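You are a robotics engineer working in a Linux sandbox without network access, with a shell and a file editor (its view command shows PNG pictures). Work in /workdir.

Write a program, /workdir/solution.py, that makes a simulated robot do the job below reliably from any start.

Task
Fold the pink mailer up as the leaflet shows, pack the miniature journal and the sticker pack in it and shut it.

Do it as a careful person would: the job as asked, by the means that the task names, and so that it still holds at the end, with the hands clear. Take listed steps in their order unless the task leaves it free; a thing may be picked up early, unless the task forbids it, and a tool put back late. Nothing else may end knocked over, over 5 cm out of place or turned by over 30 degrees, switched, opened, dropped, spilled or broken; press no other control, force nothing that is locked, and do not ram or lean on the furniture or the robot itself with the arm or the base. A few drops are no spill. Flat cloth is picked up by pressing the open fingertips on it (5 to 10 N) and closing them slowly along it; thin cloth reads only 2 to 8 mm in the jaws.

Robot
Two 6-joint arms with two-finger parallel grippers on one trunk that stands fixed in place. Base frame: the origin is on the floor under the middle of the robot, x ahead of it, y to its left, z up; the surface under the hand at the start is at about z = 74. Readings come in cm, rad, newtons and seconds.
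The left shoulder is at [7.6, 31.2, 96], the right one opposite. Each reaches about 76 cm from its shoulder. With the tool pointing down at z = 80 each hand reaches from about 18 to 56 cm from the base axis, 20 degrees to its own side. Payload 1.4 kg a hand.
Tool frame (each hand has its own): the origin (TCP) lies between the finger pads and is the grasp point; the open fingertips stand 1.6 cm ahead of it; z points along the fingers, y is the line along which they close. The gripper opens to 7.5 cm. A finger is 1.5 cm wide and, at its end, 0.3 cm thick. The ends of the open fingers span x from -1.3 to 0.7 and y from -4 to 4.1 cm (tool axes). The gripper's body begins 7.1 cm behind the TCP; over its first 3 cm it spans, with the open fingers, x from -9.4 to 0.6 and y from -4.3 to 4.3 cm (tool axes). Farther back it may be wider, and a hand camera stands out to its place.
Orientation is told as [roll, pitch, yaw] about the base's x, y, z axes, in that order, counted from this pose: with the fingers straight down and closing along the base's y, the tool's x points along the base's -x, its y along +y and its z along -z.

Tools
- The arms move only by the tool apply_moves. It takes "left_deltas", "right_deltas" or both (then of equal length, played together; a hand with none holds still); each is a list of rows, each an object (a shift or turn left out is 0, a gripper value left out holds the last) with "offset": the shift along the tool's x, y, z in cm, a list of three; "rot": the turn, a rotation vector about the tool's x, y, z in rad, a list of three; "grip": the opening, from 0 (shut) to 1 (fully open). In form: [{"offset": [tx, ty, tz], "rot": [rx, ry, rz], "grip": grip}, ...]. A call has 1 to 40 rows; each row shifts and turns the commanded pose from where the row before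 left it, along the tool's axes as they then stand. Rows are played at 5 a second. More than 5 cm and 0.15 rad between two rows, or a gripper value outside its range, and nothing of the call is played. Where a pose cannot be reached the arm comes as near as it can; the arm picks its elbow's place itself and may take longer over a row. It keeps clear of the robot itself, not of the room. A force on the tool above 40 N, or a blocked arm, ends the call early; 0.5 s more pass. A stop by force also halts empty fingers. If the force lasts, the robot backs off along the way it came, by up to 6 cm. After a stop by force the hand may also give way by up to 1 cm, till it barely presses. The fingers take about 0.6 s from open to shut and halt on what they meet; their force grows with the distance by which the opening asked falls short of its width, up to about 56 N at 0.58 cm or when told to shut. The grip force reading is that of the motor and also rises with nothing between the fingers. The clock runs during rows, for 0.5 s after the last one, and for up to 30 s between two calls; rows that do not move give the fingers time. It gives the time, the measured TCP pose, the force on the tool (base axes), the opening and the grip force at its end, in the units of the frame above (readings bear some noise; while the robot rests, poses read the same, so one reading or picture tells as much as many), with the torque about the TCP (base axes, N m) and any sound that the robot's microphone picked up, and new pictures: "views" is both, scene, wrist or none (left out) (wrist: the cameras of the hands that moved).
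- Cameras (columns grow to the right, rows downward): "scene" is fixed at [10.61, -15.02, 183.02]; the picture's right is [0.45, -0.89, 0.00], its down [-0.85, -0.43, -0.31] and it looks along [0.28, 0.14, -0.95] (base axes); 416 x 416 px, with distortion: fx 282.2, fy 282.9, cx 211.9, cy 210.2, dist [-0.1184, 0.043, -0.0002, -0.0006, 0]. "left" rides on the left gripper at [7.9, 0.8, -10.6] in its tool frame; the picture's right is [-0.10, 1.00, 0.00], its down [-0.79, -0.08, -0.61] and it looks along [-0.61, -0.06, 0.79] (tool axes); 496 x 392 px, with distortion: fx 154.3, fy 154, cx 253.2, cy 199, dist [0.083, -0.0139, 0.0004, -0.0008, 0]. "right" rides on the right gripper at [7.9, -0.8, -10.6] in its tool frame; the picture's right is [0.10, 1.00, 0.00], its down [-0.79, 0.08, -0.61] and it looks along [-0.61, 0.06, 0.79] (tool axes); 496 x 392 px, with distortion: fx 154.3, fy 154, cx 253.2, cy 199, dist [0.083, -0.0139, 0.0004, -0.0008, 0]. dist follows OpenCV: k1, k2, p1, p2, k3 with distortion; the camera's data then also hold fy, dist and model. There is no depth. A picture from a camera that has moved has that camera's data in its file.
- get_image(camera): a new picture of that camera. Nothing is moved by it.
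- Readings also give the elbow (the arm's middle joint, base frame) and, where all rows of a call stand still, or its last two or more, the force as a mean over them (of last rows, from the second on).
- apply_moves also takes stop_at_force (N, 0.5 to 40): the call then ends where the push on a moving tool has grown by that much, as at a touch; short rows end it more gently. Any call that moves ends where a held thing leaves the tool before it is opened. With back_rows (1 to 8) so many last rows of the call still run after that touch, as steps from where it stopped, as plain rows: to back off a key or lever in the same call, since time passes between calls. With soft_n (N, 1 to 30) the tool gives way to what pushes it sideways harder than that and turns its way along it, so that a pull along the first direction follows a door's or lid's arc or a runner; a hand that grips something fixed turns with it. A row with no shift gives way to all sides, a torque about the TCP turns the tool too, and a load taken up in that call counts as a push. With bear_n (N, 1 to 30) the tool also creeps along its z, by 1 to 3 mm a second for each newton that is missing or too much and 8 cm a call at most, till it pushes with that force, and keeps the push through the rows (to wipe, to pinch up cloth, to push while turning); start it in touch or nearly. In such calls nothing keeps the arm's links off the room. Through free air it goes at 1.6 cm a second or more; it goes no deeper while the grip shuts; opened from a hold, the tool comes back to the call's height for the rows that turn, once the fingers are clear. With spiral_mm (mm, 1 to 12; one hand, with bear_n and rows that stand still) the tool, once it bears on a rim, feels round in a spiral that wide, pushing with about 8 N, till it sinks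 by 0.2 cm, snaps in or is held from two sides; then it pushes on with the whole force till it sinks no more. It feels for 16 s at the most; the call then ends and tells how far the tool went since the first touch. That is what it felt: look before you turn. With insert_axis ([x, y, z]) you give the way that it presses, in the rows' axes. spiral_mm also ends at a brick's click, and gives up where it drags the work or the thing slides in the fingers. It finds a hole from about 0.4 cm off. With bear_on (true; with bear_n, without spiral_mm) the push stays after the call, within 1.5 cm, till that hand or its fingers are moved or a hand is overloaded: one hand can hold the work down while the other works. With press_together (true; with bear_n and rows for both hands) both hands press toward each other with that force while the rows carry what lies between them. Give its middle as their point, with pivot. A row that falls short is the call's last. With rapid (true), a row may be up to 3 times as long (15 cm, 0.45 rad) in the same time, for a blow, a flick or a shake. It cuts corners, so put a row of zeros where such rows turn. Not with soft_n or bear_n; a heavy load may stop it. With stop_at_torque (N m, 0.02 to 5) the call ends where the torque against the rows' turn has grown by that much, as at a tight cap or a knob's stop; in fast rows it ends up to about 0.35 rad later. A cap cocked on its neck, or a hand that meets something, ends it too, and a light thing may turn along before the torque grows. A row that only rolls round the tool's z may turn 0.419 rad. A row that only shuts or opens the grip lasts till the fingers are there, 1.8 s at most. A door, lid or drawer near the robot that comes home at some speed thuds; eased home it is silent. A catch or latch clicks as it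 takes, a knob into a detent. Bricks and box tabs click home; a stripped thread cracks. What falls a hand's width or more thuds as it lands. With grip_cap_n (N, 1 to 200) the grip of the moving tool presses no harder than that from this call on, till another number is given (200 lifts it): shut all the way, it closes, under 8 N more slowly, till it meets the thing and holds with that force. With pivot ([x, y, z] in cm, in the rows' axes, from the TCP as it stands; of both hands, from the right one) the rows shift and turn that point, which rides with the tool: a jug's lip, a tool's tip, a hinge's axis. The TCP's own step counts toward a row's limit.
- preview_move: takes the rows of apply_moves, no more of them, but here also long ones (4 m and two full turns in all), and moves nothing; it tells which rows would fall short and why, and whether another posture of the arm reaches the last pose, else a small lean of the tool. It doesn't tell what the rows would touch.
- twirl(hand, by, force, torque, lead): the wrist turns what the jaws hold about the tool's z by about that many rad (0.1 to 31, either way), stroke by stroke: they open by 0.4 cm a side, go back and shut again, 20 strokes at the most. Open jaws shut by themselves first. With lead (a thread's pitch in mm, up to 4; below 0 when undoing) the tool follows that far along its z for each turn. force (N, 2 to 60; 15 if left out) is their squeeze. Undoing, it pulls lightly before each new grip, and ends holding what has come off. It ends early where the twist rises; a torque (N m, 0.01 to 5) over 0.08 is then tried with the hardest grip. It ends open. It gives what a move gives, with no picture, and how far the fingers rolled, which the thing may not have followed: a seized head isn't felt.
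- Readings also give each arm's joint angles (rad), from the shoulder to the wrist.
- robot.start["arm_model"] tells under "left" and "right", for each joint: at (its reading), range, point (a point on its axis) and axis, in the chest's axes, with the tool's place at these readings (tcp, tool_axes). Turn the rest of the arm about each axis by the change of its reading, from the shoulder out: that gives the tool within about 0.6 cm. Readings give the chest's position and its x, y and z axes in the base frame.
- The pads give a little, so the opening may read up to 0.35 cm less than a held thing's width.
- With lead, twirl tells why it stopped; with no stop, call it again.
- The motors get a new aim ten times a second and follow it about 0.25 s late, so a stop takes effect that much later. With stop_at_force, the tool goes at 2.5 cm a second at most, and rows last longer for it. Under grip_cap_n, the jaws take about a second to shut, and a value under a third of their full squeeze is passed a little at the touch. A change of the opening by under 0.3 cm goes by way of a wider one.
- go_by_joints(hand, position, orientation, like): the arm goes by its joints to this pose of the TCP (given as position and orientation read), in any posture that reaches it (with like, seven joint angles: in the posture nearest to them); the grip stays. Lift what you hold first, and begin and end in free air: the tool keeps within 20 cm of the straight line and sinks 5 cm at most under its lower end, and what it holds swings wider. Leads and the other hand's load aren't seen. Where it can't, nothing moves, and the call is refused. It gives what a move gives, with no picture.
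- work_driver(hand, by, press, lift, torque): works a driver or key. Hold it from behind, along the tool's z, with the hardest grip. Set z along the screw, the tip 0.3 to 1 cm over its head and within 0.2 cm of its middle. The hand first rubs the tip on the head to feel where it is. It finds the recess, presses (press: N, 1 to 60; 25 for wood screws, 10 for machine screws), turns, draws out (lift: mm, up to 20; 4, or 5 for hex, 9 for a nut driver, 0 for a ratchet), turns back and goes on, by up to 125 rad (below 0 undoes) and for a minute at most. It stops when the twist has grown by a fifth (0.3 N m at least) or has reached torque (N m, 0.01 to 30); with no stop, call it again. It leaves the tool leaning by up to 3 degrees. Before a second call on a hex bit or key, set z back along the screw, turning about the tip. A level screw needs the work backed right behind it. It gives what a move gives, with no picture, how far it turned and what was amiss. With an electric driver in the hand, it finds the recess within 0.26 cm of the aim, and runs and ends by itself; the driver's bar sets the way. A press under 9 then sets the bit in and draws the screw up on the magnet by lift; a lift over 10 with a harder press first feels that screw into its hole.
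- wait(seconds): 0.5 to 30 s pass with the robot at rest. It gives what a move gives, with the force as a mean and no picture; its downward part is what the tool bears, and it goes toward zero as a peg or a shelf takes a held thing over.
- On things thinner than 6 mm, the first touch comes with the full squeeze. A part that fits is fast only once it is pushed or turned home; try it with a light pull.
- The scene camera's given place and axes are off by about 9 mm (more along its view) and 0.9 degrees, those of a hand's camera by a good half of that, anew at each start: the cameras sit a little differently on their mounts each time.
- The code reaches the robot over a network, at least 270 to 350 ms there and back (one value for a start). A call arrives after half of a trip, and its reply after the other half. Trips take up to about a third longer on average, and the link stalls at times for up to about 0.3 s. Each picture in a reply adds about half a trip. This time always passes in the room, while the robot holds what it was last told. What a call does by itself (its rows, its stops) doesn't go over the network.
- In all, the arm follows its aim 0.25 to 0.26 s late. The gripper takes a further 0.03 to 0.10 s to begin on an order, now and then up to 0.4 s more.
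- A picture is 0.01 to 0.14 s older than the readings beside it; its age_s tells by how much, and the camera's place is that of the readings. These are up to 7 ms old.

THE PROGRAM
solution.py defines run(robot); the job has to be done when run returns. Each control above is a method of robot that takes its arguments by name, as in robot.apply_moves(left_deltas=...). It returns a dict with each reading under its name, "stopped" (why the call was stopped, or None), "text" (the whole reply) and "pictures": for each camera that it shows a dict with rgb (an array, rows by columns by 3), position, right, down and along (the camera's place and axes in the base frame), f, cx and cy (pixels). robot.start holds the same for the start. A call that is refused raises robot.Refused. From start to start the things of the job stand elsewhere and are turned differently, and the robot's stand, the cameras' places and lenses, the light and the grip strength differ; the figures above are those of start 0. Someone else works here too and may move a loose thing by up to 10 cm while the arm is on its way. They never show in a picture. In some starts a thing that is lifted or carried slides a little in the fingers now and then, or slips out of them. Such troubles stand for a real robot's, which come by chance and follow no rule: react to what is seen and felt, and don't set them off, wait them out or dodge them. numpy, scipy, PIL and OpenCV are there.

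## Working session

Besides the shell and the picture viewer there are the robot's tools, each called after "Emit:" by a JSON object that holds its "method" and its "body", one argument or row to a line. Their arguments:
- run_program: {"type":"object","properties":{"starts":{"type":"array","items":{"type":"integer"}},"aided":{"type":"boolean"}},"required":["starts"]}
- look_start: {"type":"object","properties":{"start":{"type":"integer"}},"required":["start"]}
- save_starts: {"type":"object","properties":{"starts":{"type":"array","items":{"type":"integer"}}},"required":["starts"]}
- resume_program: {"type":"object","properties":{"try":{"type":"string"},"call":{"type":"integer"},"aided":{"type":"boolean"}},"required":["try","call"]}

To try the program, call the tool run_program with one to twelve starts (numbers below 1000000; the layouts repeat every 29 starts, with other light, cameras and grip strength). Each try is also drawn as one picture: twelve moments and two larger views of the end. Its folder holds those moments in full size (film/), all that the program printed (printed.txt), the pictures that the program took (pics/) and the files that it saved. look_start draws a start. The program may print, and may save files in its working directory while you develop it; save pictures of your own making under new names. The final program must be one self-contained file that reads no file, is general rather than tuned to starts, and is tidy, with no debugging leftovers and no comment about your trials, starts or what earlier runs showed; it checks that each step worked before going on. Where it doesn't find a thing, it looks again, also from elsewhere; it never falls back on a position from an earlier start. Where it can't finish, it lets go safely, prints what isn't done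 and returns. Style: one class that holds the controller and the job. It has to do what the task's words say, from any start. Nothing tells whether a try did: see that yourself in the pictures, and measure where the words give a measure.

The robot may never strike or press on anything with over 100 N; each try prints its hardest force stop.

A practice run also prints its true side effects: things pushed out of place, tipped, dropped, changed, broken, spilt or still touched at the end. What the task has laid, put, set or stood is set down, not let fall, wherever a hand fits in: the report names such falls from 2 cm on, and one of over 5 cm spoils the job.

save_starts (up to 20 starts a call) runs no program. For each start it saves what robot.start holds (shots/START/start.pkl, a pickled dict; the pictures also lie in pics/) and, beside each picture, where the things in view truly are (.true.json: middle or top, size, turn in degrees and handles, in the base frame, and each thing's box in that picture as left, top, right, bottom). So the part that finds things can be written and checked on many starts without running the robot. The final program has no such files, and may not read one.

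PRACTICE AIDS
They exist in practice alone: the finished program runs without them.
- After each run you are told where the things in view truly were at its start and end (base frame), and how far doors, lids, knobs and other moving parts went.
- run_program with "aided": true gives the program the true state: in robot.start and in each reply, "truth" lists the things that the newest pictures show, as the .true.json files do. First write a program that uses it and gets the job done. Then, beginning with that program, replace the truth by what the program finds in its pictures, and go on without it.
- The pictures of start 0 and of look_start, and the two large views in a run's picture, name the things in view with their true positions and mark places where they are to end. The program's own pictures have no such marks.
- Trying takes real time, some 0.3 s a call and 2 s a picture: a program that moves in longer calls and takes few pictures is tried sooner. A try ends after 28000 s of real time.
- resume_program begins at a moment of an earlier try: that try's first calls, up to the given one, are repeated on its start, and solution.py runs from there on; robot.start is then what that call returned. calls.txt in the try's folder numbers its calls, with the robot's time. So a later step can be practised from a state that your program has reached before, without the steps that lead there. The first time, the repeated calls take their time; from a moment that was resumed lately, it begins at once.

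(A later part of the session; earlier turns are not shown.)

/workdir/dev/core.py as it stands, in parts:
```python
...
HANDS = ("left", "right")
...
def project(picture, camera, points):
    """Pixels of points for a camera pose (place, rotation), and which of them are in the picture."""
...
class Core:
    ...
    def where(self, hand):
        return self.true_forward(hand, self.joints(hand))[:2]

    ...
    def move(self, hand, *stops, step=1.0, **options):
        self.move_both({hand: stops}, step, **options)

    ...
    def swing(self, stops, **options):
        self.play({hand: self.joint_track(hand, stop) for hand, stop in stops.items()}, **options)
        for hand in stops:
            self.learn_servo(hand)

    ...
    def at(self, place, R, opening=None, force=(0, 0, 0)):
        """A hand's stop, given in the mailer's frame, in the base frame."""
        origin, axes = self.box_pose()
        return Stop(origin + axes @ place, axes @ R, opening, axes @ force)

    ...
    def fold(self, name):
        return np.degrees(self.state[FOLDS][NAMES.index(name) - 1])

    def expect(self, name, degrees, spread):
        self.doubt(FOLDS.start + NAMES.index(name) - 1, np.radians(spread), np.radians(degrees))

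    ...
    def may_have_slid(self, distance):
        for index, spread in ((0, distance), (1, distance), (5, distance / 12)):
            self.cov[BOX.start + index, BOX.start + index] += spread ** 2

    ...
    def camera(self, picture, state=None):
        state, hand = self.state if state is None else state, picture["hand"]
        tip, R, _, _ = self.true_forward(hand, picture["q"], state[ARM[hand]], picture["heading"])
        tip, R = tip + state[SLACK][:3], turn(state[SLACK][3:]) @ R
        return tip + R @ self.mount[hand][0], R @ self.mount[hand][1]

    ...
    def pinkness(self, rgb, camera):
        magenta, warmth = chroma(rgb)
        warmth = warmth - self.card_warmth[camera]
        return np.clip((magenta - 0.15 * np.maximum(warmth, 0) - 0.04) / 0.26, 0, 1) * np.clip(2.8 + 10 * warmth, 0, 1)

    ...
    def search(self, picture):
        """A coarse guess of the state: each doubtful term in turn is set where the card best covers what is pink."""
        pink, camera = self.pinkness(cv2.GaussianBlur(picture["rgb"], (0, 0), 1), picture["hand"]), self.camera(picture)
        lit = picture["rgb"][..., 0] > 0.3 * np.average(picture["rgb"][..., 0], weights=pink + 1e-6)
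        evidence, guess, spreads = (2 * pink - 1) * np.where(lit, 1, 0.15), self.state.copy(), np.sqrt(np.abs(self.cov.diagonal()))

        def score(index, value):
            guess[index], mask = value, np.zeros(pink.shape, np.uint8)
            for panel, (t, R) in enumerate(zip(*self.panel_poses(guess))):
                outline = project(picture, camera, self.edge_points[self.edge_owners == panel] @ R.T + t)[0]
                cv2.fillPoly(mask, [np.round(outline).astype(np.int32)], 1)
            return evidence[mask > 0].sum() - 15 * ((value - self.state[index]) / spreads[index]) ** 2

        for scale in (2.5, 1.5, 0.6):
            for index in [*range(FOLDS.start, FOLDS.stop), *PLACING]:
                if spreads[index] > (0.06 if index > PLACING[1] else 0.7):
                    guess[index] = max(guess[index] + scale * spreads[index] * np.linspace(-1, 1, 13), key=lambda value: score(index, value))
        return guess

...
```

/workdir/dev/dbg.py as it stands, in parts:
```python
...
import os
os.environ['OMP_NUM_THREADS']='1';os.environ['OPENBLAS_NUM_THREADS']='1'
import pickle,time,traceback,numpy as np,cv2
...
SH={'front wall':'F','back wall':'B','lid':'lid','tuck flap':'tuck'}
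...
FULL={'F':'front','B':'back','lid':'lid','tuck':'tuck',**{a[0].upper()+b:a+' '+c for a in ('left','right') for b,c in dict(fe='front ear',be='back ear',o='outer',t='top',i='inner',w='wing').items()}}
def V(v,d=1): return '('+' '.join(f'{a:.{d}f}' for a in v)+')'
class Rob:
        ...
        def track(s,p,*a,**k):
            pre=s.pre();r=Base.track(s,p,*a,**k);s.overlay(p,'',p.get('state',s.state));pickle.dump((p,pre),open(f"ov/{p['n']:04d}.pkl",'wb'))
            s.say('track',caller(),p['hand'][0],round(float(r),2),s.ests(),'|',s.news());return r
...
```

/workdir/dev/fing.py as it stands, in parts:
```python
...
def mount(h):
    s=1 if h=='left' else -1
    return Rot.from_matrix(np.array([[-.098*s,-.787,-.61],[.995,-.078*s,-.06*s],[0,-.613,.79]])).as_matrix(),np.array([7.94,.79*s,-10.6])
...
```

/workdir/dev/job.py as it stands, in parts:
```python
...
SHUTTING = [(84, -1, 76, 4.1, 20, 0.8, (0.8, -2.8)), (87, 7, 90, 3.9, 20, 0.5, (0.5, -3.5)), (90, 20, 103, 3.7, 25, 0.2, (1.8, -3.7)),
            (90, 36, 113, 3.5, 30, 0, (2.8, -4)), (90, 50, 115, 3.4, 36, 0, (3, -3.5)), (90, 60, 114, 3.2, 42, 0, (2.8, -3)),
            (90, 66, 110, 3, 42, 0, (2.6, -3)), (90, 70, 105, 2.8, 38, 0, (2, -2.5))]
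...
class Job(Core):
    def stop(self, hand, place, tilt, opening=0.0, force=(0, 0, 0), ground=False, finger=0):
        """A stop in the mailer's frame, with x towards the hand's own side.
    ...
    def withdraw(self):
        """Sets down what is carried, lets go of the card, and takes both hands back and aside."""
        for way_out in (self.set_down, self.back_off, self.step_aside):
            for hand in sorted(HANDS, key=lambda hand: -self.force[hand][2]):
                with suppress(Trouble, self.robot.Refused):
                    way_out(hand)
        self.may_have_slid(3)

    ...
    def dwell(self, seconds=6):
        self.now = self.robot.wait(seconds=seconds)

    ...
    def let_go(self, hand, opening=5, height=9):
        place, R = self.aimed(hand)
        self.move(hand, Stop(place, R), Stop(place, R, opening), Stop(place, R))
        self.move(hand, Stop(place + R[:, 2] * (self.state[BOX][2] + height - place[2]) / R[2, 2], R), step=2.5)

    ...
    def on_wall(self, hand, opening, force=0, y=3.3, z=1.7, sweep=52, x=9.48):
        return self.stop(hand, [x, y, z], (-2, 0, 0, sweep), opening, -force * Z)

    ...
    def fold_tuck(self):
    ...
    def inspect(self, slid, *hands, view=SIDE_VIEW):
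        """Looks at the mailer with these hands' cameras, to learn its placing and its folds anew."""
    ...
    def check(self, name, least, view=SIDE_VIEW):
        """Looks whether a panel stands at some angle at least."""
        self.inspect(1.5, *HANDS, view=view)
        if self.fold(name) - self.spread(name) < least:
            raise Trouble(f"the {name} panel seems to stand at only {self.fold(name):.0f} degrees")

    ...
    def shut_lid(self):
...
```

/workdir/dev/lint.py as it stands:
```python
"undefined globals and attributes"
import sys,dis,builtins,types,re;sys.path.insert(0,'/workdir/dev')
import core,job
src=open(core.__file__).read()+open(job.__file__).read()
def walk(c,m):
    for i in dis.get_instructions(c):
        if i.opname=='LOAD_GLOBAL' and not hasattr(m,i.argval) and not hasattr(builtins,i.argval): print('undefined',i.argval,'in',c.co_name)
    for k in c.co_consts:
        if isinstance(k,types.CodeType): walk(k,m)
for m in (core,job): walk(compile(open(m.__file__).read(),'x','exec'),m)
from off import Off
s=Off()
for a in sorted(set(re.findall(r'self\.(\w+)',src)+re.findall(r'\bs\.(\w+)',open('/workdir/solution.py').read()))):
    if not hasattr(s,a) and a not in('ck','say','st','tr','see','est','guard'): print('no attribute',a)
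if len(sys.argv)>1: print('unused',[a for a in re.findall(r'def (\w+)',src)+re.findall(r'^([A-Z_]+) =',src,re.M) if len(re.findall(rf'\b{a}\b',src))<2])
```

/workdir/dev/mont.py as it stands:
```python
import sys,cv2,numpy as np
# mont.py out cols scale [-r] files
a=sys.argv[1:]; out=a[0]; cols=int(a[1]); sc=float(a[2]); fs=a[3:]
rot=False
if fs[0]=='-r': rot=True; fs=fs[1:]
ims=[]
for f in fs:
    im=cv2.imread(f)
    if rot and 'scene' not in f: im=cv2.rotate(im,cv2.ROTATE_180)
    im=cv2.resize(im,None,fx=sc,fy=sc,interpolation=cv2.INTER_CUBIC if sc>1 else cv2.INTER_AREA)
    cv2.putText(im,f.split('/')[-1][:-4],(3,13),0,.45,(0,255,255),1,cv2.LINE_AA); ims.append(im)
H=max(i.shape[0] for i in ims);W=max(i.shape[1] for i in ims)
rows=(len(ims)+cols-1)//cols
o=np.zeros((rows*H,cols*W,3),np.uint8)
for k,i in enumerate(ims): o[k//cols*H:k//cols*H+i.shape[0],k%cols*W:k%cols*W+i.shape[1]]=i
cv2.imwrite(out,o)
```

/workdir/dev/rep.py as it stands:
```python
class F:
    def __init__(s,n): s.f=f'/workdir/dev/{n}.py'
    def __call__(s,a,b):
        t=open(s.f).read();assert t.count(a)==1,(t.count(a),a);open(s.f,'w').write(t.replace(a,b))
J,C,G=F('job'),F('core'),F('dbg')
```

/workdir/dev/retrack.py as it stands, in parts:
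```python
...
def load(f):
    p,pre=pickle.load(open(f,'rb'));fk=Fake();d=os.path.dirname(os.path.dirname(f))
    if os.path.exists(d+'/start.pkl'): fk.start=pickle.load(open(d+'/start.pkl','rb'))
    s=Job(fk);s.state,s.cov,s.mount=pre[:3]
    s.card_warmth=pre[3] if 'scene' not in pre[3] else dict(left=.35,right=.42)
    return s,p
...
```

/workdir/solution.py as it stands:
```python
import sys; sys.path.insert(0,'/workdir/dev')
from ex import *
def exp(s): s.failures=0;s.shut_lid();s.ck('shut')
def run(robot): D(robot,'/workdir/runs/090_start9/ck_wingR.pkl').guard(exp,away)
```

```bash
cd /workdir; W=170 dev/R 091_start9 BEGIN "CK shut" | sed -E 's/ L\([^|]*/ /; s/ [JP]\([^)]*\)//g'; python3 dev/tk.py 091_start9
```

```text
[0] BEGIN 08:27:57
[434] shut_lid:871 | M(38.9 0.4 0.1 -90.0 0.0) B=85 Lt=81 Li=98 Lw=96 Rt=89 Rw=101
[435] shut_lid:872 
[436] shut_lid:875 R(17.1 1.1 22.0) w4.96/0.1 | F=90 Ri=90
[437] shut_lid:876 R(-3.0 6.9 24.6) e(0.0 0.3 0.1) w5.07/0.1 | tuck=57
[438] shut_lid:877 R(-2.9 6.8 21.3) w5.07/0.0
[439] settle:386 R(-2.9 6.8 21.2) e(0.0 0.3 -0.3) w5.07/0.2
[440] settle:386 R(-2.8 6.4 21.4) w5.07/0.0
[441] bend_tuck:860 R(-2.7 5.8 19.7) e(0.3 0.5 0.1) f(0 -1 -2) w5.13/0.1 | lid=8 tuck=71
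[442] bend_tuck:860 R(-2.7 5.7 19.7) e(0.5 0.8 0.1) f(-1 -1 -2) w5.13/0.0 
[443] bend_tuck:860 R(-2.7 5.3 19.5) e(0.6 0.7 0.0) f(-1 -1 -2) w5.13/0.0 
[444] bend_tuck:860 R(-2.8 2.7 18.0) e(0.8 0.3 0.1) f(-2 0 -4) w4.67/0.1 | B=91 lid=13 tuck=87
[445] bend_tuck:860 R(-3.1 3.0 17.9) e(0.6 0.3 0.0) f(-1 0 -4) w4.67/0.0 | M(38.7 0.7 0.1 -90.0 0.0) tuck=94
[446] bend_tuck:860 R(-3.0 1.4 16.7) e(0.6 1.1 0.9) f(-2 1 -6) w4.15/0.2 | lid=18 tuck=103
[447] bend_tuck:860 R(-3.1 0.6 15.9) e(0.6 0.8 0.8) f(-2 2 -6) w4.15/0.1 | lid=24 tuck=108
[448] bend_tuck:860 R(-3.1 -1.3 13.2) e(0.5 0.8 0.7) f(-2 3 -6) w3.67/3.8 | lid=33 tuck=116
[449] bend_tuck:860 R(-3.1 -3.2 10.3) e(0.4 0.1 -0.2) f(-1 3 -4) w3.30/2.8 | lid=57
[450] bend_tuck:860 R(-3.2 -3.0 10.8) e(0.3 -0.1 -0.4) f(0 3 -3) w3.38/2.0 | lid=53
[451] bend_tuck:860 R(-3.1 -2.8 10.9) e(0.2 -0.3 -0.5) f(0 3 -2) w3.47/1.6 
[452] bend_tuck:860 R(-3.1 -3.3 9.9) f(0 3 -3) w3.76/2.1 | lid=57 tuck=113
[453] bend_tuck:860 R(-3.0 -3.6 8.8) e(0.2 -0.1 -0.4) f(0 2 -2) w3.21/3.9 | lid=65 tuck=116
[454] bend_tuck:860 R(-3.1 -3.8 8.5) w3.32/3.7 | lid=68 tuck=113
[455] shut_lid:882 R(-3.0 -4.5 8.5) f(0 -1 -2) w3.64/0.9 | lid=71 tuck=103
[456] shut_lid:882 R(-3.0 -4.6 8.8) e(0.0 0.3 0.1) f(0 -1 -2) w3.64/0.4 | lid=73
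[457] shut_lid:882 R(-2.9 -4.9 7.5) f(0 -1 -3) w3.64/0.5 | lid=82 tuck=96
[458] shut_lid:882 R(-2.8 -5.1 6.2) e(0.2 0.2 -0.4) f(0 0 -6) w3.62/0.0 | M(38.4 0.6 0.1 -89.0 0.0) lid=91 tuck=89
[459] shut_lid:883 
[460] dwell
[462] shut_lid:886 R(16.0 -3.0 17.0)
[464] track glance:784 l 0.97 (37.7 0.1 0.2 -90.4) F=89~1 B=92~1 lid=84~1 tuck=90~1 Lw=99~1 Rw=101~2
[465] track glance:784 r 0.97 (37.7 -0.2 0.2 -90.4) F=89~0 B=91~0 lid=86~0 tuck=89~0 Lw=99~1 Rw=101~2
[465] CK shut t 1148.2
091_start9 L-4 b58 s3.9 o0.8 u1.8 | L3 b71 s2.5 o0.6 u2.7 | L3 b71 s2.5 o0.6 u2.7 | L5 b72 s2.5 o0.6 u2.7 | L14 b87 s2.4 o0.5 u2.3 | L12 b94 s2.3 o0.3 u2.3 | L19 b103 s2.3 o0.2 u1.8 | L25 b108 s2.3 o0.2 u1.9 | L34 b116 s3.7 o0.1 u0.3 | L58 b114 s3.0 o0.0 u0.3 | L54 b115 s3.0 o-0.1 u0.5 | L53 b115 s3.1 o-0.1 u0.5 | L58 b113 s3.6 o0.0 u0.3 | L66 b116 s3.0 o0.1 u0.2 | L69 b113 s2.8 o-0.1 u0.3 | L72 b103 s1.9 o0.3 u0.3 | L75 b102 s0.5 o0.5 u0.4 | L84 b96 s-0.2 o0.5 u0.3 | L92 b89 s-0.6 o0.6 u0.2
```

```bash
cd /workdir/dev; python3 - <<'E'
from rep import *
J("(84, -1, 76, 4.1, 20, 0.8, (0.8, -2.8)), (87, 7, 90, 3.9, 20, 0.5, (0.5, -3.5))","(84, 3, 76, 4.1, 20, 0.8, (-0.3, -2.5)), (87, 10, 90, 3.9, 20, 0.5, (0.3, -3.5))")
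E
cd ..; dev/X 090_start3 wingR ,away <<E
import job
def exp(s):
    good=list(job.SHUTTING);job.SHUTTING[:]=[(r[0],r[1],min(r[2],80),*r[3:]) for r in good]
    s.failures=0
    try: s.shut_lid()
    except Trouble: s.withdraw()
    s.ck('miss');job.SHUTTING[:]=good;s.failures=1;s.shut_lid();s.ck('shut')
E
```

```text
(no output)
```

Emit:
{"method": "resume_program", "body": {
  "try": "090_start3",
  "call": 436,
  "aided": true
}}

```text
start 3: the program ran to its end; ended at 1218 s after 67 calls; force stops 0; side effects: none; picture: runs/092_start3/film.png
truly, at the start (base frame, cm): pink mailer middle [48.2, -3.1, 74.1], turned -8.0 degrees; miniature journal middle [41.0, 36.3, 74.9], turned -58.0 degrees; pink mailer inside top [48.3, -2.7, 74.3], turned -8.0 degrees; sticker pack middle [58.6, -33.9, 74.8], turned -29.0 degrees; pink mailer left back ear middle [37.5, 7.3, 74.1], turned to 0.0 degrees (shut 90.0, open 0.0); pink mailer left lid wing middle [40.1, 15.9, 74.1], turned to 0.0 degrees (shut 90.0, open 0.0); pink mailer left inner wall middle [29.1, -0.3, 74.1], turned to -0.0 degrees (shut 90.0, open 0.0); pink mailer left wall top middle [32.3, -0.8, 74.1], turned to -0.0 degrees (shut 90.0, open 0.0); pink mailer left outer wall middle [35.6, -1.3, 74.1], turned to -0.0 degrees (shut 90.0, open 0.0); pink mailer lid middle [50.8, 14.2, 74.1], turned to -0.0 degrees (shut 90.0, open 0.0); pink mailer back wall middle [49.5, 5.6, 74.1], turned to -0.0 degrees (shut 90.0, open 0.0); pink mailer tuck flap middle [52.0, 22.5, 74.1], turned to -0.0 degrees (shut 90.0, open 0.0); pink mailer left front ear middle [35.0, -10.0, 74.1], turned to -0.0 degrees (shut 90.0, open 0.0); pink mailer front wall middle [46.9, -11.9, 74.1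], turned to 0.0 degrees (shut 90.0, open 0.0); pink mailer right lid wing middle [61.6, 12.7, 74.1], turned to 0.0 degrees (shut 90.0, open 0.0); pink mailer right back ear middle [61.5, 3.7, 74.1], turned to 0.0 degrees (shut 90.0, open 0.0)
truly, at the end (base frame, cm): pink mailer middle [46.3, -8.6, 74.1], turned -78.0 degrees; miniature journal middle [46.2, -4.6, 75.2], turned -84.0 degrees; pink mailer inside top [46.7, -8.5, 74.3], turned -78.0 degrees; sticker pack middle [47.0, -12.3, 75.1], turned -79.0 degrees; pink mailer right wall top middle [48.2, -17.9, 80.1], turned to 85.4 degrees (shut 90.0, open 0.0); pink mailer right inner wall middle [48.1, -17.6, 77.2], turned to 93.9 degrees (shut 90.0, open 0.0); pink mailer right lid wing middle [52.0, -16.2, 85.9], turned to 93.2 degrees (shut 90.0, open 0.0); pink mailer front wall middle [40.5, -9.8, 77.1], turned to 90.5 degrees (shut 90.0, open 0.0); pink mailer tuck flap middle [50.2, -7.8, 92.8], turned to 61.3 degrees (shut 90.0, open 0.0)
truly, parts that move: pink mailer left back ear turns from 90 (shut) to 0 (open) degrees: 0 at the start, -10.3 to 161.9 on the way, 89.5 at the end; pink mailer left lid wing turns from 90 (shut) to 0 (open) degrees: 0 at the start, 0 to 158.9 on the way, 93.3 at the end; pink mailer left inner wall turns from 90 (shut) to 0 (open) degrees: -0 at the start, -0.8 to 111.7 on the way, 85.9 at the end; pink mailer left wall top turns from 90 (shut) to 0 (open) degrees: -0 at the start, -0 to 94.6 on the way, 93.4 at the end; pink mailer left outer wall turns from 90 (shut) to 0 (open) degrees: -0 at the start, -0.1 to 90.4 on the way, 89.5 at the end; pink mailer lid turns from 90 (shut) to 0 (open) degrees: -0 at the start, -20.6 to 66.3 on the way, 3.3 at the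 end; pink mailer back wall turns from 90 (shut) to 0 (open) degrees: -0 at the start, -0.6 to 110.6 on the way, 86.7 at the end; pink mailer tuck flap turns from 90 (shut) to 0 (open) degrees: -0 at the start, -0 to 108.5 on the way, 61.3 at the end
```

```bash
cd /workdir; W=170 dev/R 092_start3 "CK miss" "CK shut" "bend_tuck|hold_front|let_go" | sed -E 's/ [JP]\([^)]*\)//g'
```

```text
[484] CK miss t 1155.5
[486] track glance:784 l 0.94 (43.2 0.3 0.3 -86.2) F=89~1 B=89~1 lid=39~1 tuck=58~0 Lw=97~1 Rw=97~1
[487] track glance:784 r 0.9 (43.2 0.3 0.3 -86.3) F=89~0 B=89~0 lid=39~1 tuck=58~0 Lw=97~1 Rw=97~1
[488] raise_lid:845 L(-17.1 -4.3 10.0) R(16.9 -4.3 13.1)
[489] raise_lid:846 L(-9.3 -4.5 6.0) f(1 0 -14) | F=90 lid=38 tuck=61 Lt=85 Li=95
[490] raise_lid:847 R(6.6 13.1 16.4) e(0.6 0.4 -0.6) | M(44.7 0.6 0.1 -79.0 0.0) B=85 lid=-21 tuck=56 Lt=94 Li=86
[491] dwell
[492] raise_lid:849 R(17.0 0.2 17.1) | M(44.1 0.1 0.1 -83.0 0.0) lid=3
[493] raise_lid:850 L(-17.0 -4.2 10.0)
[495] track glance:784 l 0.9 (44.0 0.8 0.3 -81.6) F=94~1 B=86~1 lid=87~2 tuck=79~3 Lw=97~1 Rw=97~1
[496] track glance:784 r 0.87 (43.9 0.6 0.3 -82.2) F=94~0 B=83~1 lid=79~1 tuck=92~1 Lw=97~1 Rw=97~1
[503] END t 1218.0 real 119 08:43:48
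```

```bash
cd /workdir; tail -9 runs/092_start3/log.txt | cut -c1-200; python3 dev/mont.py view/a.png 2 0.7 runs/092_start3/ov/049[56]*.jpg
```

```text
[497] . hold_front:593 L(-5.7 -5.4 10.9) e(-0.7 0.1 -0.1) w4.97/0.1 | M(43.5 -6.2 0.1 -75.0 0.0) J(43.2 -2.3 1.2 -79.0 0.0) P(44.5 -9.8 1.1 -74.0 0.0)
[498] . hold_front:594 L(-5.0 -5.7 2.4) w4.97/0.0 | M(46.3 -8.6 0.1 -78.0 0.0) J(46.2 -4.6 1.2 -84.0 0.0) P(47.0 -12.3 1.1 -79.0 0.0) tuck=66
[499] . hold_front:595 L(-5.1 -6.2 2.2) e(-0.1 -0.3 -0.4) f(-1 0 2) w0.00/37.0 | 
[500] . hold_front:596 L(-5.0 -6.1 2.3) w0.00/37.2 | 
[500] EXC Trouble('the front wall was missed') ['exp:9', 'shut_lid:870', 'raise_lid:851', 'fold_tuck:750', 'hold_front:598']
[501] . rise:414 L(-4.8 -6.0 13.3) e(0.3 -0.0 0.3) f(0 1 -2) w0.00/37.0 | 
[502] . away:53 L(-33.6 -6.5 20.1) w0.00/38.0 R(31.8 -15.3 20.1) w0.00/36.0 | tuck=61
[503] . away:53 L(-43.7 -14.2 20.2) f(0 0 -2) w0.00/37.1 R(39.5 -25.7 20.2) f(-0 0 -2) w0.00/35.8 | 
[503] END t 1218.0 real 119 08:43:48
```

View /workdir/view/a.png

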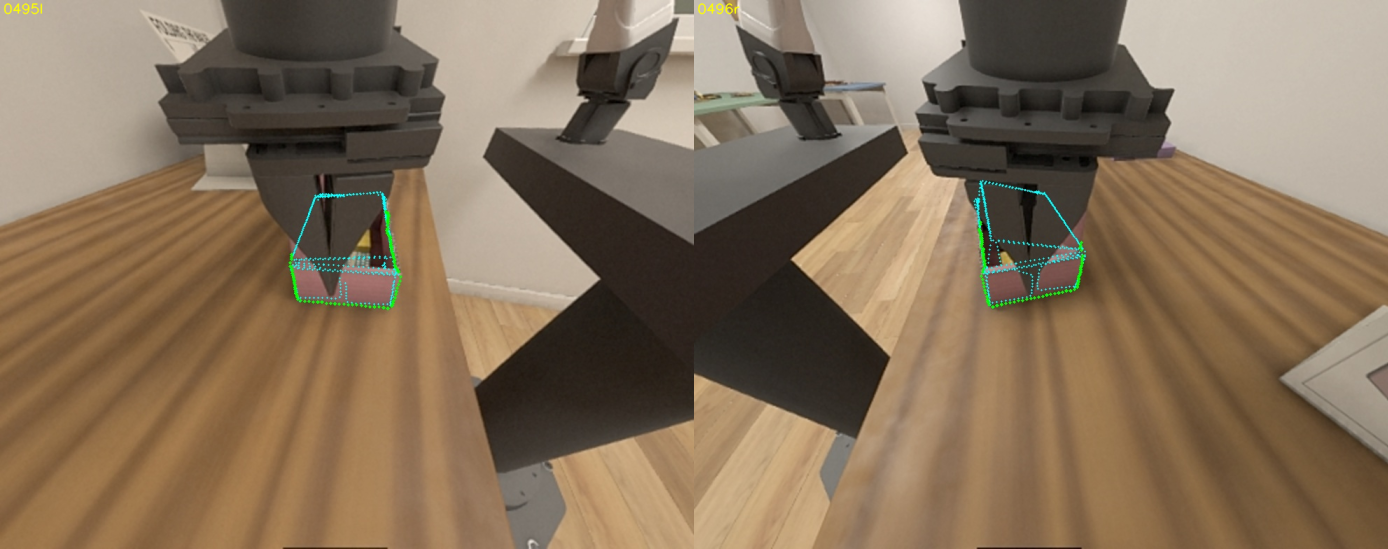

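```bash
cd /workdir; for s in 0 2 3 5; do echo == $s; W=200 dev/R 090_start$s "CK back" "CK packJ" | grep -E "roll_side|seat_tabs|click|hold_side|let_go" | grep -E "[LR][ti]=|click" | sed -E 's/^\[[0-9]+\] //; s/ [JPM]\([^)]*\)//g; s/ [LR]\([^)]*\)( e\([^)]*\))?//; s/ (F|B|lid|Lw|Rw|[LR]o|[LR][bf]e)=[-0-9]+//g; s/roll_side:6/r/; s/seat_tabs:6/s/; s/\/[0-9.]+ \|//; s/TEXT heard: //' | tr '\n' ';'; echo; done
```

```text
== 0
r38 | Lt=20;r42 | Lt=26 Li=13;r44 f(5 2 -1) | Li=11;r44 f(7 1 -3) | Lt=23;r44 f(2 0 0) w1.16 Lt=20;r44 f(2 1 -3) w5.32 Lt=24;r44 f(2 1 -4) w6.12 Lt=44 Li=20;r44 f(0 0 -3) w5.82 Lt=70 Li=29;r45 f(-1 0 -2) w3.96 Lt=77 Li=62;s53 w3.64 Lt=81 Li=68;s59 f(-1 0 -13) w1.62 Li=106;s60 f(-1 0 -13) w0.84 Li=111;s61 f(-1 0 -13) w0.92 Lt=73 Li=108;click, click;s62 f(-1 0 -13) w1.62 Lt=82 Li=97;hold_side:687 w0.86 Li=100;r40 f(0 0 -14) w0.86 Rt=9 Ri=8;r44 f(-3 1 -1) | Rt=16 Ri=14;r44 f(-2 0 0) | Rt=8 Ri=5;r44 f(-4 2 -3) w5.34 Rt=22 Ri=12;r44 f(-3 2 -5) w6.12 Rt=54;r44 f(0 0 -2) w5.84 Rt=84;r45 f(0 0 -2) w3.76 Rt=90 Ri=51;s53 f(0 2 0) w3.56 Ri=63;s59 f(0 3 -15) w1.60 Rt=71 Ri=104;s60 f(0 1 -14) w0.88 Rt=74 Ri=106;click, click;s61 f(0 1 -14) w0.96 Rt=80 Ri=100;s62 f(0 2 -14) w1.56 Rt=88 Ri=92;
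== 2
r38 f(2 1 -1) | Lt=21;r42 | Lt=27 Li=13;r44 f(5 2 0) | Li=10;r44 f(7 1 -2) | Lt=23;r44 f(3 0 0) w1.18 Lt=20;r44 f(2 1 -2) w5.27 Lt=25;r44 f(1 0 -2) w6.17 Lt=50 Li=20;r44 w5.80 Lt=76 Li=30;r45 w4.00 Li=66;s53 w3.60 Lt=80 Li=72;s59 f(-2 0 -12) w2.01 Li=106;s60 f(-1 1 -13) w0.84 Li=111;click, click;s62 f(-1 0 -12) w1.61 Lt=81 Li=98;hold_side:682 w0.87 Li=102;hold_side:687 w0.87 Lt=78;r40 f(0 0 -12) w0.87 Rt=8 Ri=8;r44 f(-3 1 -1) | Rt=12 Ri=11;r44 | Rt=6 Ri=5;r44 f(-3 1 -2) w5.27 Rt=21 Ri=12;r44 f(-2 1 -3) w6.17 Rt=56;r44 f(0 0 -2) w5.80 Rt=85 Ri=15;r45 f(0 0 -2) w3.97 Ri=51;s53 f(0 2 -1) w3.63 Rt=89 Ri=63;s59 f(0 1 -15) w1.61 Ri=106;s60 f(0 0 -14) w0.87 Ri=111;click, click;s61 f(0 1 -15) w0.99 Rt=82 Ri=98;s62 f(0 1 -16) w1.61 Rt=88 Ri=91;
== 3
r38 f(2 0 -1) | Lt=26;r42 | Lt=33 Li=9;r44 f(4 1 0) | Li=6;r44 f(3 0 -4) | Lt=30;r44 f(1 1 -3) w6.19 Lt=50 Li=14;r44 f(-1 0 -2) w5.81 Lt=75 Li=24;r45 f(-2 -1 0) w3.99 Li=66;s53 f(-2 0 0) w3.60 Li=74;s61 f(-1 1 -13) w0.91 Lt=73 Li=107;click, click;s62 f(-1 1 -14) w1.65 Lt=83 Li=96;hold_side:682 f(0 -1 3) w0.88 Li=101;r36 w0.88 Lt=78;r40 f(0 -2 -9) w0.88 Rt=8 Ri=8;r44 f(-2 1 -1) w3.46 Ri=5;r44 f(-4 2 -3) w5.28 Rt=16 Ri=12;r44 f(-1 0 -2) w6.16 Rt=53;r44 w5.77 Rt=86;r45 f(0 1 -4) w3.74 Rt=88 Ri=50;s53 w3.64 Ri=60;s54 f(1 -2 3) w1.05 Rt=69 Ri=109;s59 f(1 -1 -10) w1.57 Ri=102;s60 f(1 -2 -10) w0.84 Ri=110;click, click;s61 f(1 -2 -10) w0.94 Rt=81 Ri=99;s62 f(2 -2 -9) w1.65 Rt=87 Ri=94;
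== 5
r38 | Lt=22;r42 | Lt=28 Li=13;r44 f(5 1 -1) | Li=10;r44 f(3 0 -4) | Lt=24;r44 w5.28 Lt=27;r44 f(1 0 -2) w6.19 Lt=48 Li=20;r44 f(0 0 -2) w5.82 Lt=74 Li=26;r45 f(-1 0 -2) w3.96 Lt=71 Li=67;s53 w3.38 Li=82;s55 f(-1 -1 2) w0.86 Lt=68;click, click;s59 f(0 0 -13) w1.59 Lt=80 Li=99;s60 f(0 -1 -12) w0.87 Lt=83;s62 f(-1 0 -12) w1.64 Lt=89 Li=92;r36 w0.86 Li=94;r40 f(0 -1 -12) w0.88 Rt=8 Ri=8;r44 f(-2 1 0) | Rt=13 Ri=11;r44 | Rt=6 Ri=5;r44 f(-3 1 -1) w5.26 Rt=22 Ri=12;r44 f(-2 0 -2) w6.12 Rt=57;r44 f(0 0 -3) w5.82 Rt=86;r45 f(0 0 -2) w3.99 Rt=92 Ri=48;s53 f(0 2 -1) w3.60 Ri=61;s54 f(1 -2 2) w1.11 Rt=69 Ri=109;s55 f(1 -3 3) w0.86 Ri=112;s59 f(1 -1 -12) w1.56 Rt=71 Ri=103;s60 f(1 0 -12) w0.86 Ri=110;click, click;s61 f(1 -1 -12) w0.95 Rt=80 Ri=100;s62 f(1 -1 -11) w1.56 Rt=92 Ri=89;
```

```bash
cd /workdir; cat > /tmp/reg.py <<'E'
import os;os.environ['OMP_NUM_THREADS']='1';os.environ['OPENBLAS_NUM_THREADS']='1'
import sys,re,pickle,inspect,textwrap,glob;sys.path.insert(0,'/workdir/dev')
from job import *
import dbg,core
src=textwrap.dedent(inspect.getsource(Core.search));V={}
for k,e in dict(old='(2 * pink - 1) * np.where(lit, 1, 0.15)',zero='(2 * pink - 1) * lit',pk='np.where(lit,2*pink-1,.15*np.maximum(2*pink-1,0))').items():
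    g=dict(core.__dict__);exec(src.replace('(2 * pink - 1) * np.where(lit, 1, 0.15)',e),g);V[k]=g['search']
class R: pass
E={k:[] for k in V}
for d in glob.glob('runs/090_start[0359]')+['runs/092_start3']:
    r=R();r.start=pickle.load(open(d+'/start.pkl','rb'));s=Job(r)
    for n in re.findall(r'\[(\d+)\] track glance',open(d+'/log.txt').read()):
        p,pre=pickle.load(open(f'{d}/ov/{int(n):04d}.pkl','rb'));o={}
        for k,f in V.items():
            s.state,s.cov,s.mount,s.card_warmth=pre[0].copy(),pre[1].astype(float),pre[2],pre[3];s.track(p,guess=f(s,p))
            o[k]={b:round(s.fold(dbg.FULL[b])-t['now']) for a,b in dbg.SH.items() if (t:=p['truth'].get('pink mailer '+a)) and b in('F','B','lid','tuck','Lw','Rw')}
            E[k]+=list(o[k].values())
        bad=[b for b in o['old'] if np.ptp([o[k][b] for k in V])>7]
        if bad: print(d[5:],n,{b:[o[k][b] for k in V] for b in bad})
for k in V: print(k,np.mean(np.abs(E[k])).round(2),(np.abs(E[k])>10).sum(),len(E[k]))
E
time python3 /tmp/reg.py
```

```text
old 1.71 0 367
zero 1.71 0 367
pk 1.71 0 367
real	2m29.851s
user	2m27.806s
sys	0m0.728s
```

```bash
cd /workdir; sed -e "s/for d in glob.*/for d in ['runs\/092_start3']:/" -e "s/            E\[k\]+=.*/            print(n,k,round(s.fold('lid')),round(s.spread('lid')),end='; ')/" -e '$d' /tmp/reg.py > /tmp/reg2.py; python3 /tmp/reg2.py
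```

```text
446 old 1 2; 446 zero 1 2; 446 pk 1 2; 447 old 0 2; 447 zero 0 2; 447 pk 0 2; 477 old 38 1; 477 zero 38 1; 477 pk 38 1; 478 old 39 1; 478 zero 39 1; 478 pk 39 1; 486 old 39 1; 486 zero 39 1; 486 pk 39 1; 487 old 39 1; 487 zero 39 1; 487 pk 39 1; 495 old 87 2; 495 zero 87 2; 495 pk 87 2; 496 old 79 1; 496 zero 79 1; 496 pk 79 1; 
```

```bash
cd /workdir/dev; python3 - <<'E'
from rep import *
C("""        outer = np.interp(along, [-6.6, -6.5, -2.7, 0.2, 0.3], [6.5, jaw + 2.5, jaw + 0.9, jaw + 0.4, 0])
""","""        outer = np.interp(along, GRIPPER_OUTLINE[:, 2], GRIPPER_OUTLINE[:, 1] + [0, 0, jaw, jaw, jaw, 0])
""")
C("""JOINT_DRAG = ""","""GRIPPER_OUTLINE = np.array([[0.55, y, z] for y, z in ((6.5, -10), (6.5, -6.6), (2.5, -6.5), (0.9, -2.7), (0.4, 0.2), (0, 0.3))])
JOINT_DRAG = """)
C("""        pink, camera = self.pinkness(cv2.GaussianBlur(picture["rgb"], (0, 0), 1), picture["hand"]), self.camera(picture)
        lit = picture["rgb"][..., 0] > 0.3 * np.average(picture["rgb"][..., 0], weights=pink + 1e-6)
        evidence, guess, spreads = (2 * pink - 1) * np.where(lit, 1, 0.15), self.state.copy(), np.sqrt(np.abs(self.cov.diagonal()))
""","""        pink, camera = self.pinkness(cv2.GaussianBlur(picture["rgb"], (0, 0), 1), picture["hand"]), self.camera(picture)
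        lit = picture["rgb"][..., 0] > 0.3 * np.average(picture["rgb"][..., 0], weights=pink + 1e-6)
        gripper = project(picture, self.mount[picture["hand"]], np.r_[GRIPPER_OUTLINE, GRIPPER_OUTLINE[::-1] * [1, -1, 1]])[0]
        evidence = cv2.fillPoly((2 * pink - 1) * np.where(lit, 1, 0.15), [gripper.astype(np.int32)], 0)
        guess, spreads = self.state.copy(), np.sqrt(np.abs(self.cov.diagonal()))
""")
J("""        def at(y, z, opening, force=0):
            return self.stop(hand, [x, y, z], (25, 0, 90), opening, -force * Z)

        top = -5.9 - 5.9 * cos(self.fold("front"))
        self.swing({hand: at(top, 11, 5)})
        self.move(hand, at(top, 2.6, 5), step=1.4)
""","""        def at(y, z, opening, force=0, aside=0):
            return self.stop(hand, [x + aside, y, z], (25, 0, 90), opening, -force * Z)

        top = -5.9 - 5.9 * cos(self.fold("front"))
        self.swing({hand: at(top, 12, 5, aside=12)})
        self.move(hand, at(top, 11, 5), step=2.5)
        self.move(hand, at(top, 2.6, 5), step=1.4)
""")
J("""            if "click" in self.sounds:
                return self.move(hand, self.on_wall(hand, 1.6), self.on_wall(hand, 1.6, 0, 0, 2.5, 30), step=0.4)
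""","""            if "click" in self.sounds:
                return
""")
J("""        self.expect("back", 85, 3)
        self.let_go(hand)
        self.let_go(other)
        self.check("back", 75)
""",'''        self.expect("back", 85, 3)

    def finish_side(self, hand):
        """Presses the top of a locked wall flat and lets go of the tray."""
        if not self.failures:
            self.move(hand, self.on_wall(hand, 1.6, 18), self.on_wall(hand, 1.6, 22))
            self.dwell(4)
            self.move(hand, self.on_wall(hand, 1.6, 10), self.on_wall(hand, 1.6), self.on_wall(hand, 1.6, 0, 0, 2.5, 30), step=0.4)
            self.let_go(hand)
            self.let_go(OTHER[hand])
        self.check("back", 75)
''')
J("""                *[(f"fold the {hand} ears in and lock the {hand} wall", self.build_side, hand) for hand in HANDS],
""","""                *[step for hand in HANDS for step in ((f"fold the {hand} ears in and lock the {hand} wall", self.build_side, hand),
                                                      (f"press the {hand} wall's top flat", self.finish_side, hand))],
""")
J("""(("back", 87, 3), ("lid", 15, 20), ("tuck", 50, 12))""","""(("back", 87, 3), ("lid", 8, 15), ("tuck", 55, 12))""")
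J("""        self.may_have_slid(doubt)
""","""        self.may_have_slid(doubt)
""")
J("""        self.fold_tuck()
""","""        self.may_have_slid(2)
        self.fold_tuck()
""")
E
cd ..; python3 dev/lint.py; sed -i "s/,zero=.*)).items/).items/" /tmp/reg.py /tmp/reg2.py; sed -i "s/for k,e in dict(.*/for k,e in dict(old='(2 * pink - 1) * np.where(lit, 1, 0.15)').items():/" /tmp/reg.py /tmp/reg2.py; python3 /tmp/reg2.py; python3 /tmp/reg.py
dev/X 092_start3 miss ,away <<E
def exp(s):
    s.failures=1;s.shut_lid();s.ck('shut')
E
```

```text
446 old 1 2; 447 old 0 2; 477 old 38 1; 478 old 39 1; 486 old 39 1; 487 old 39 1; 495 old 9 5; 496 old 79 1; old 1.7 0 367
```

Emit:
{"method": "resume_program", "body": {
  "try": "092_start3",
  "call": 484,
  "aided": true
}}

```text
start 3: the program ran to its end; ended at 1342 s after 68 calls; force stops 0; side effects: none; picture: runs/093_start3/film.png
truly, at the start (base frame, cm): pink mailer middle [48.2, -3.1, 74.1], turned -8.0 degrees; miniature journal middle [41.0, 36.3, 74.9], turned -58.0 degrees; pink mailer inside top [48.3, -2.7, 74.3], turned -8.0 degrees; sticker pack middle [58.6, -33.9, 74.8], turned -29.0 degrees; pink mailer left back ear middle [37.5, 7.3, 74.1], turned to 0.0 degrees (shut 90.0, open 0.0); pink mailer left lid wing middle [40.1, 15.9, 74.1], turned to 0.0 degrees (shut 90.0, open 0.0); pink mailer left inner wall middle [29.1, -0.3, 74.1], turned to -0.0 degrees (shut 90.0, open 0.0); pink mailer left wall top middle [32.3, -0.8, 74.1], turned to -0.0 degrees (shut 90.0, open 0.0); pink mailer left outer wall middle [35.6, -1.3, 74.1], turned to -0.0 degrees (shut 90.0, open 0.0); pink mailer lid middle [50.8, 14.2, 74.1], turned to -0.0 degrees (shut 90.0, open 0.0);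 pink mailer back wall middle [49.5, 5.6, 74.1], turned to -0.0 degrees (shut 90.0, open 0.0); pink mailer tuck flap middle [52.0, 22.5, 74.1], turned to -0.0 degrees (shut 90.0, open 0.0); pink mailer left front ear middle [35.0, -10.0, 74.1], turned to -0.0 degrees (shut 90.0, open 0.0); pink mailer front wall middle [46.9, -11.9, 74.1], turned to 0.0 degrees (shut 90.0, open 0.0); pink mailer right lid wing middle [61.6, 12.7, 74.1], turned to 0.0 degrees (shut 90.0, open 0.0); pink mailer right back ear middle [61.5, 3.7, 74.1], turned to 0.0 degrees (shut 90.0, open 0.0)
truly, at the end (base frame, cm): pink mailer left wall top middle [38.5, 9.3, 80.0], turned to 93.1 degrees (shut 90.0, open 0.0); pink mailer right wall top middle [38.8, -9.8, 80.1], turned to 85.3 degrees (shut 90.0, open 0.0); pink mailer left outer wall middle [38.5, 9.6, 77.1], turned to 89.5 degrees (shut 90.0, open 0.0); pink mailer left inner wall middle [38.5, 8.9, 77.1], turned to 86.1 degrees (shut 90.0, open 0.0); pink mailer right outer wall middle [38.8, -10.1, 77.1], turned to 89.5 degrees (shut 90.0, open 0.0); pink mailer left lid wing middle [39.0, 8.3, 77.6], turned to 93.3 degrees (shut 90.0, open 0.0); pink mailer right inner wall middle [38.8, -9.4, 77.2], turned to 94.0 degrees (shut 90.0, open 0.0)
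truly, parts that move: pink mailer left back ear turns from 90 (shut) to 0 (open) degrees: 0 at the start, 0 to 89.5 on the way, 89.5 at the end; pink mailer left lid wing turns from 90 (shut) to 0 (open) degrees: 0 at the start, 0 to 93.7 on the way, 93.3 at the end; pink mailer left inner wall turns from 90 (shut) to 0 (open) degrees: -0 at the start, -0 to 101.2 on the way, 86.1 at the end; pink mailer left wall top turns from 90 (shut) to 0 (open) degrees: -0 at the start, -0 to 94.5 on the way, 93.1 at the end; pink mailer left outer wall turns from 90 (shut) to 0 (open) degrees: -0 at the start, -0 to 90.4 on the way, 89.5 at the end; pink mailer lid turns from 90 (shut) to 0 (open) degrees: -0 at the start, -21.2 to 96 on the way, 96 at the end; pink mailer back wall turns from 90 (shut) to 0 (open) degrees: -0 at the start, -0 to 91.3 on the way, 86.3 at the end; pink mailer tuck flap turns from 90 (shut) to 0 (open) degrees: -0 at the start, -0 to 108.5 on the way, 83.1 at the end
```

```bash
cd /workdir; W=170 dev/R 093_start3 "BEGIN" "CK shut" "bend_tuck:|hold_front:... |let_go|settle|tuck:... R" | sed -E 's/ [JP]\([^)]*\)//g' | tail -32; python3 dev/tk.py 093_start3
```

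```text
[0] BEGIN 08:50:48
[486] track glance:793 l 0.95 (43.2 0.3 0.3 -86.1) F=89~1 B=89~1 lid=39~1 tuck=58~0 Lw=97~1 Rw=98~1 | F=90
[487] track glance:793 r 0.89 (43.2 0.3 0.3 -86.3) F=89~0 B=89~0 lid=39~1 tuck=58~0 Lw=97~1 Rw=98~1 | B=90
[488] raise_lid:854 L(-17.1 -4.3 9.9) R(16.9 -4.4 13.1)
[489] raise_lid:855 L(-9.2 -4.5 5.9) f(0 0 -13) | Lt=87 Li=93
[490] raise_lid:856 R(6.6 13.1 16.4) e(0.6 0.4 -0.5) | M(44.7 0.6 0.1 -80.0 0.0) B=85 lid=-21 tuck=57 Lt=94 Li=86
[491] dwell
[492] raise_lid:858 R(17.1 0.2 17.1) | M(44.1 0.1 0.1 -83.0 0.0) lid=4 tuck=52
[493] raise_lid:859 L(-17.0 -4.2 10.1)
[495] track glance:793 l 0.96 (43.9 0.8 0.3 -81.8) F=94~1 B=86~1 lid=9~5 tuck=55~12 Lw=97~1 Rw=98~1
[496] track glance:793 r 0.97 (43.9 0.6 0.3 -82.0) F=94~0 B=85~1 lid=8~3 tuck=55~12 Lw=97~1 Rw=98~1
[505] track glance:793 r 0.79 (39.0 0.4 0.3 -89.5) F=89~3 B=85~1 lid=4~1 tuck=58~1 Lw=97~1 Rw=98~1
[511] dwell
[515] fold_tuck:769 L(-18.0 -7.0 10.0)
[519] track glance:793 l 0.93 (39.0 0.4 0.3 -89.5) F=89~1 B=85~1 lid=0~2 tuck=64~1 Lw=97~1 Rw=97~1
[520] track glance:793 r 0.93 (39.0 0.3 0.3 -89.6) F=89~1 B=84~1 lid=1~1 tuck=64~1 Lw=97~1 Rw=97~1
[521] shut_lid:881 L(-3.5 8.5 4.0)
[522] shut_lid:882 L(-3.5 7.2 4.1)
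[523] shut_lid:885 R(17.0 1.1 22.0) w5.04/0.1
[524] shut_lid:886 R(-3.0 7.1 24.6) w5.14/0.0
[525] shut_lid:887 R(-2.9 6.9 21.4) w5.14/0.0
[540] shut_lid:892 R(-3.1 -4.6 8.6) f(0 0 -2) w3.67/0.6 | M(38.9 -0.1 0.1 -90.0 0.0)
[541] shut_lid:892 R(-3.1 -4.7 8.7) f(0 -1 -2) w3.67/0.2 | lid=80
[542] shut_lid:892 R(-2.9 -5.0 7.3) e(0.1 0.1 -0.4) f(0 -1 -2) w3.67/0.4 | lid=89 tuck=89
[543] shut_lid:892 R(-2.7 -5.3 6.2) e(0.3 -0.1 -0.3) f(0 0 -7) w3.67/0.1 | M(38.6 -0.3 0.1 -89.0 0.0) lid=96 tuck=83
[544] shut_lid:893 L(-20.9 4.0 9.2)
[545] dwell
[547] shut_lid:896 R(16.1 -2.8 17.0)
[549] track glance:793 l 0.96 (38.3 0.4 0.3 -88.0) F=89~1 B=87~1 lid=90~1 tuck=85~1 Lw=97~1 Rw=97~1
[550] track glance:793 r 0.94 (38.3 0.2 0.3 -88.2) F=89~0 B=86~0 lid=91~0 tuck=84~0 Lw=97~1 Rw=97~1
[550] CK shut t 1332.4
093_start3 L-5 b60 s4.1 o0.9 u1.5 | L14 b71 s2.1 o0.6 u3.3 | L14 b70 s2.2 o0.5 u3.3 | L13 b68 s2.1 o0.6 u3.4 | L20 b77 s2.1 o0.5 u2.7 | L26 b93 s2.1 o0.3 u2.0 | L28 b95 s2.0 o0.3 u2.0 | L45 b103 s2.0 o0.2 u1.3 | L60 b103 s2.2 o-0.0 u1.0 | L59 b103 s2.1 o-0.0 u1.1 | L66 b100 s2.3 o-0.0 u0.8 | L70 b97 s2.3 o0.1 u0.6 | L70 b97 s2.4 o0.0 u0.5 | L70 b97 s2.4 o-0.0 u0.5 | L71 b97 s2.4 o-0.0 u0.4 | L73 b97 s1.6 o0.8 u0.5 | L76 b96 s0.3 o1.1 u0.5 | L85 b89 s-0.4 o1.1 u0.5 | L92 b83 s-0.7 o1.2 u0.4
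```

```bash
cd /workdir/dev; python3 - <<'E'
from rep import *
for a,b in (("(90, 20, 103,","(90, 20, 105,"),("(90, 36, 113,","(90, 36, 116,"),("(90, 50, 115,","(90, 50, 120,"),("(90, 60, 114,","(90, 60, 119,"),("(90, 66, 110,","(90, 66, 116,"),("(90, 70, 105,","(90, 70, 110,")): J(a,b)
F('ex')("sideL sideR","lockL sideL lockR sideR")
E
cd ..; dev/F <<E
def exp(s): go(s)
E
```

```text
(no output)
```

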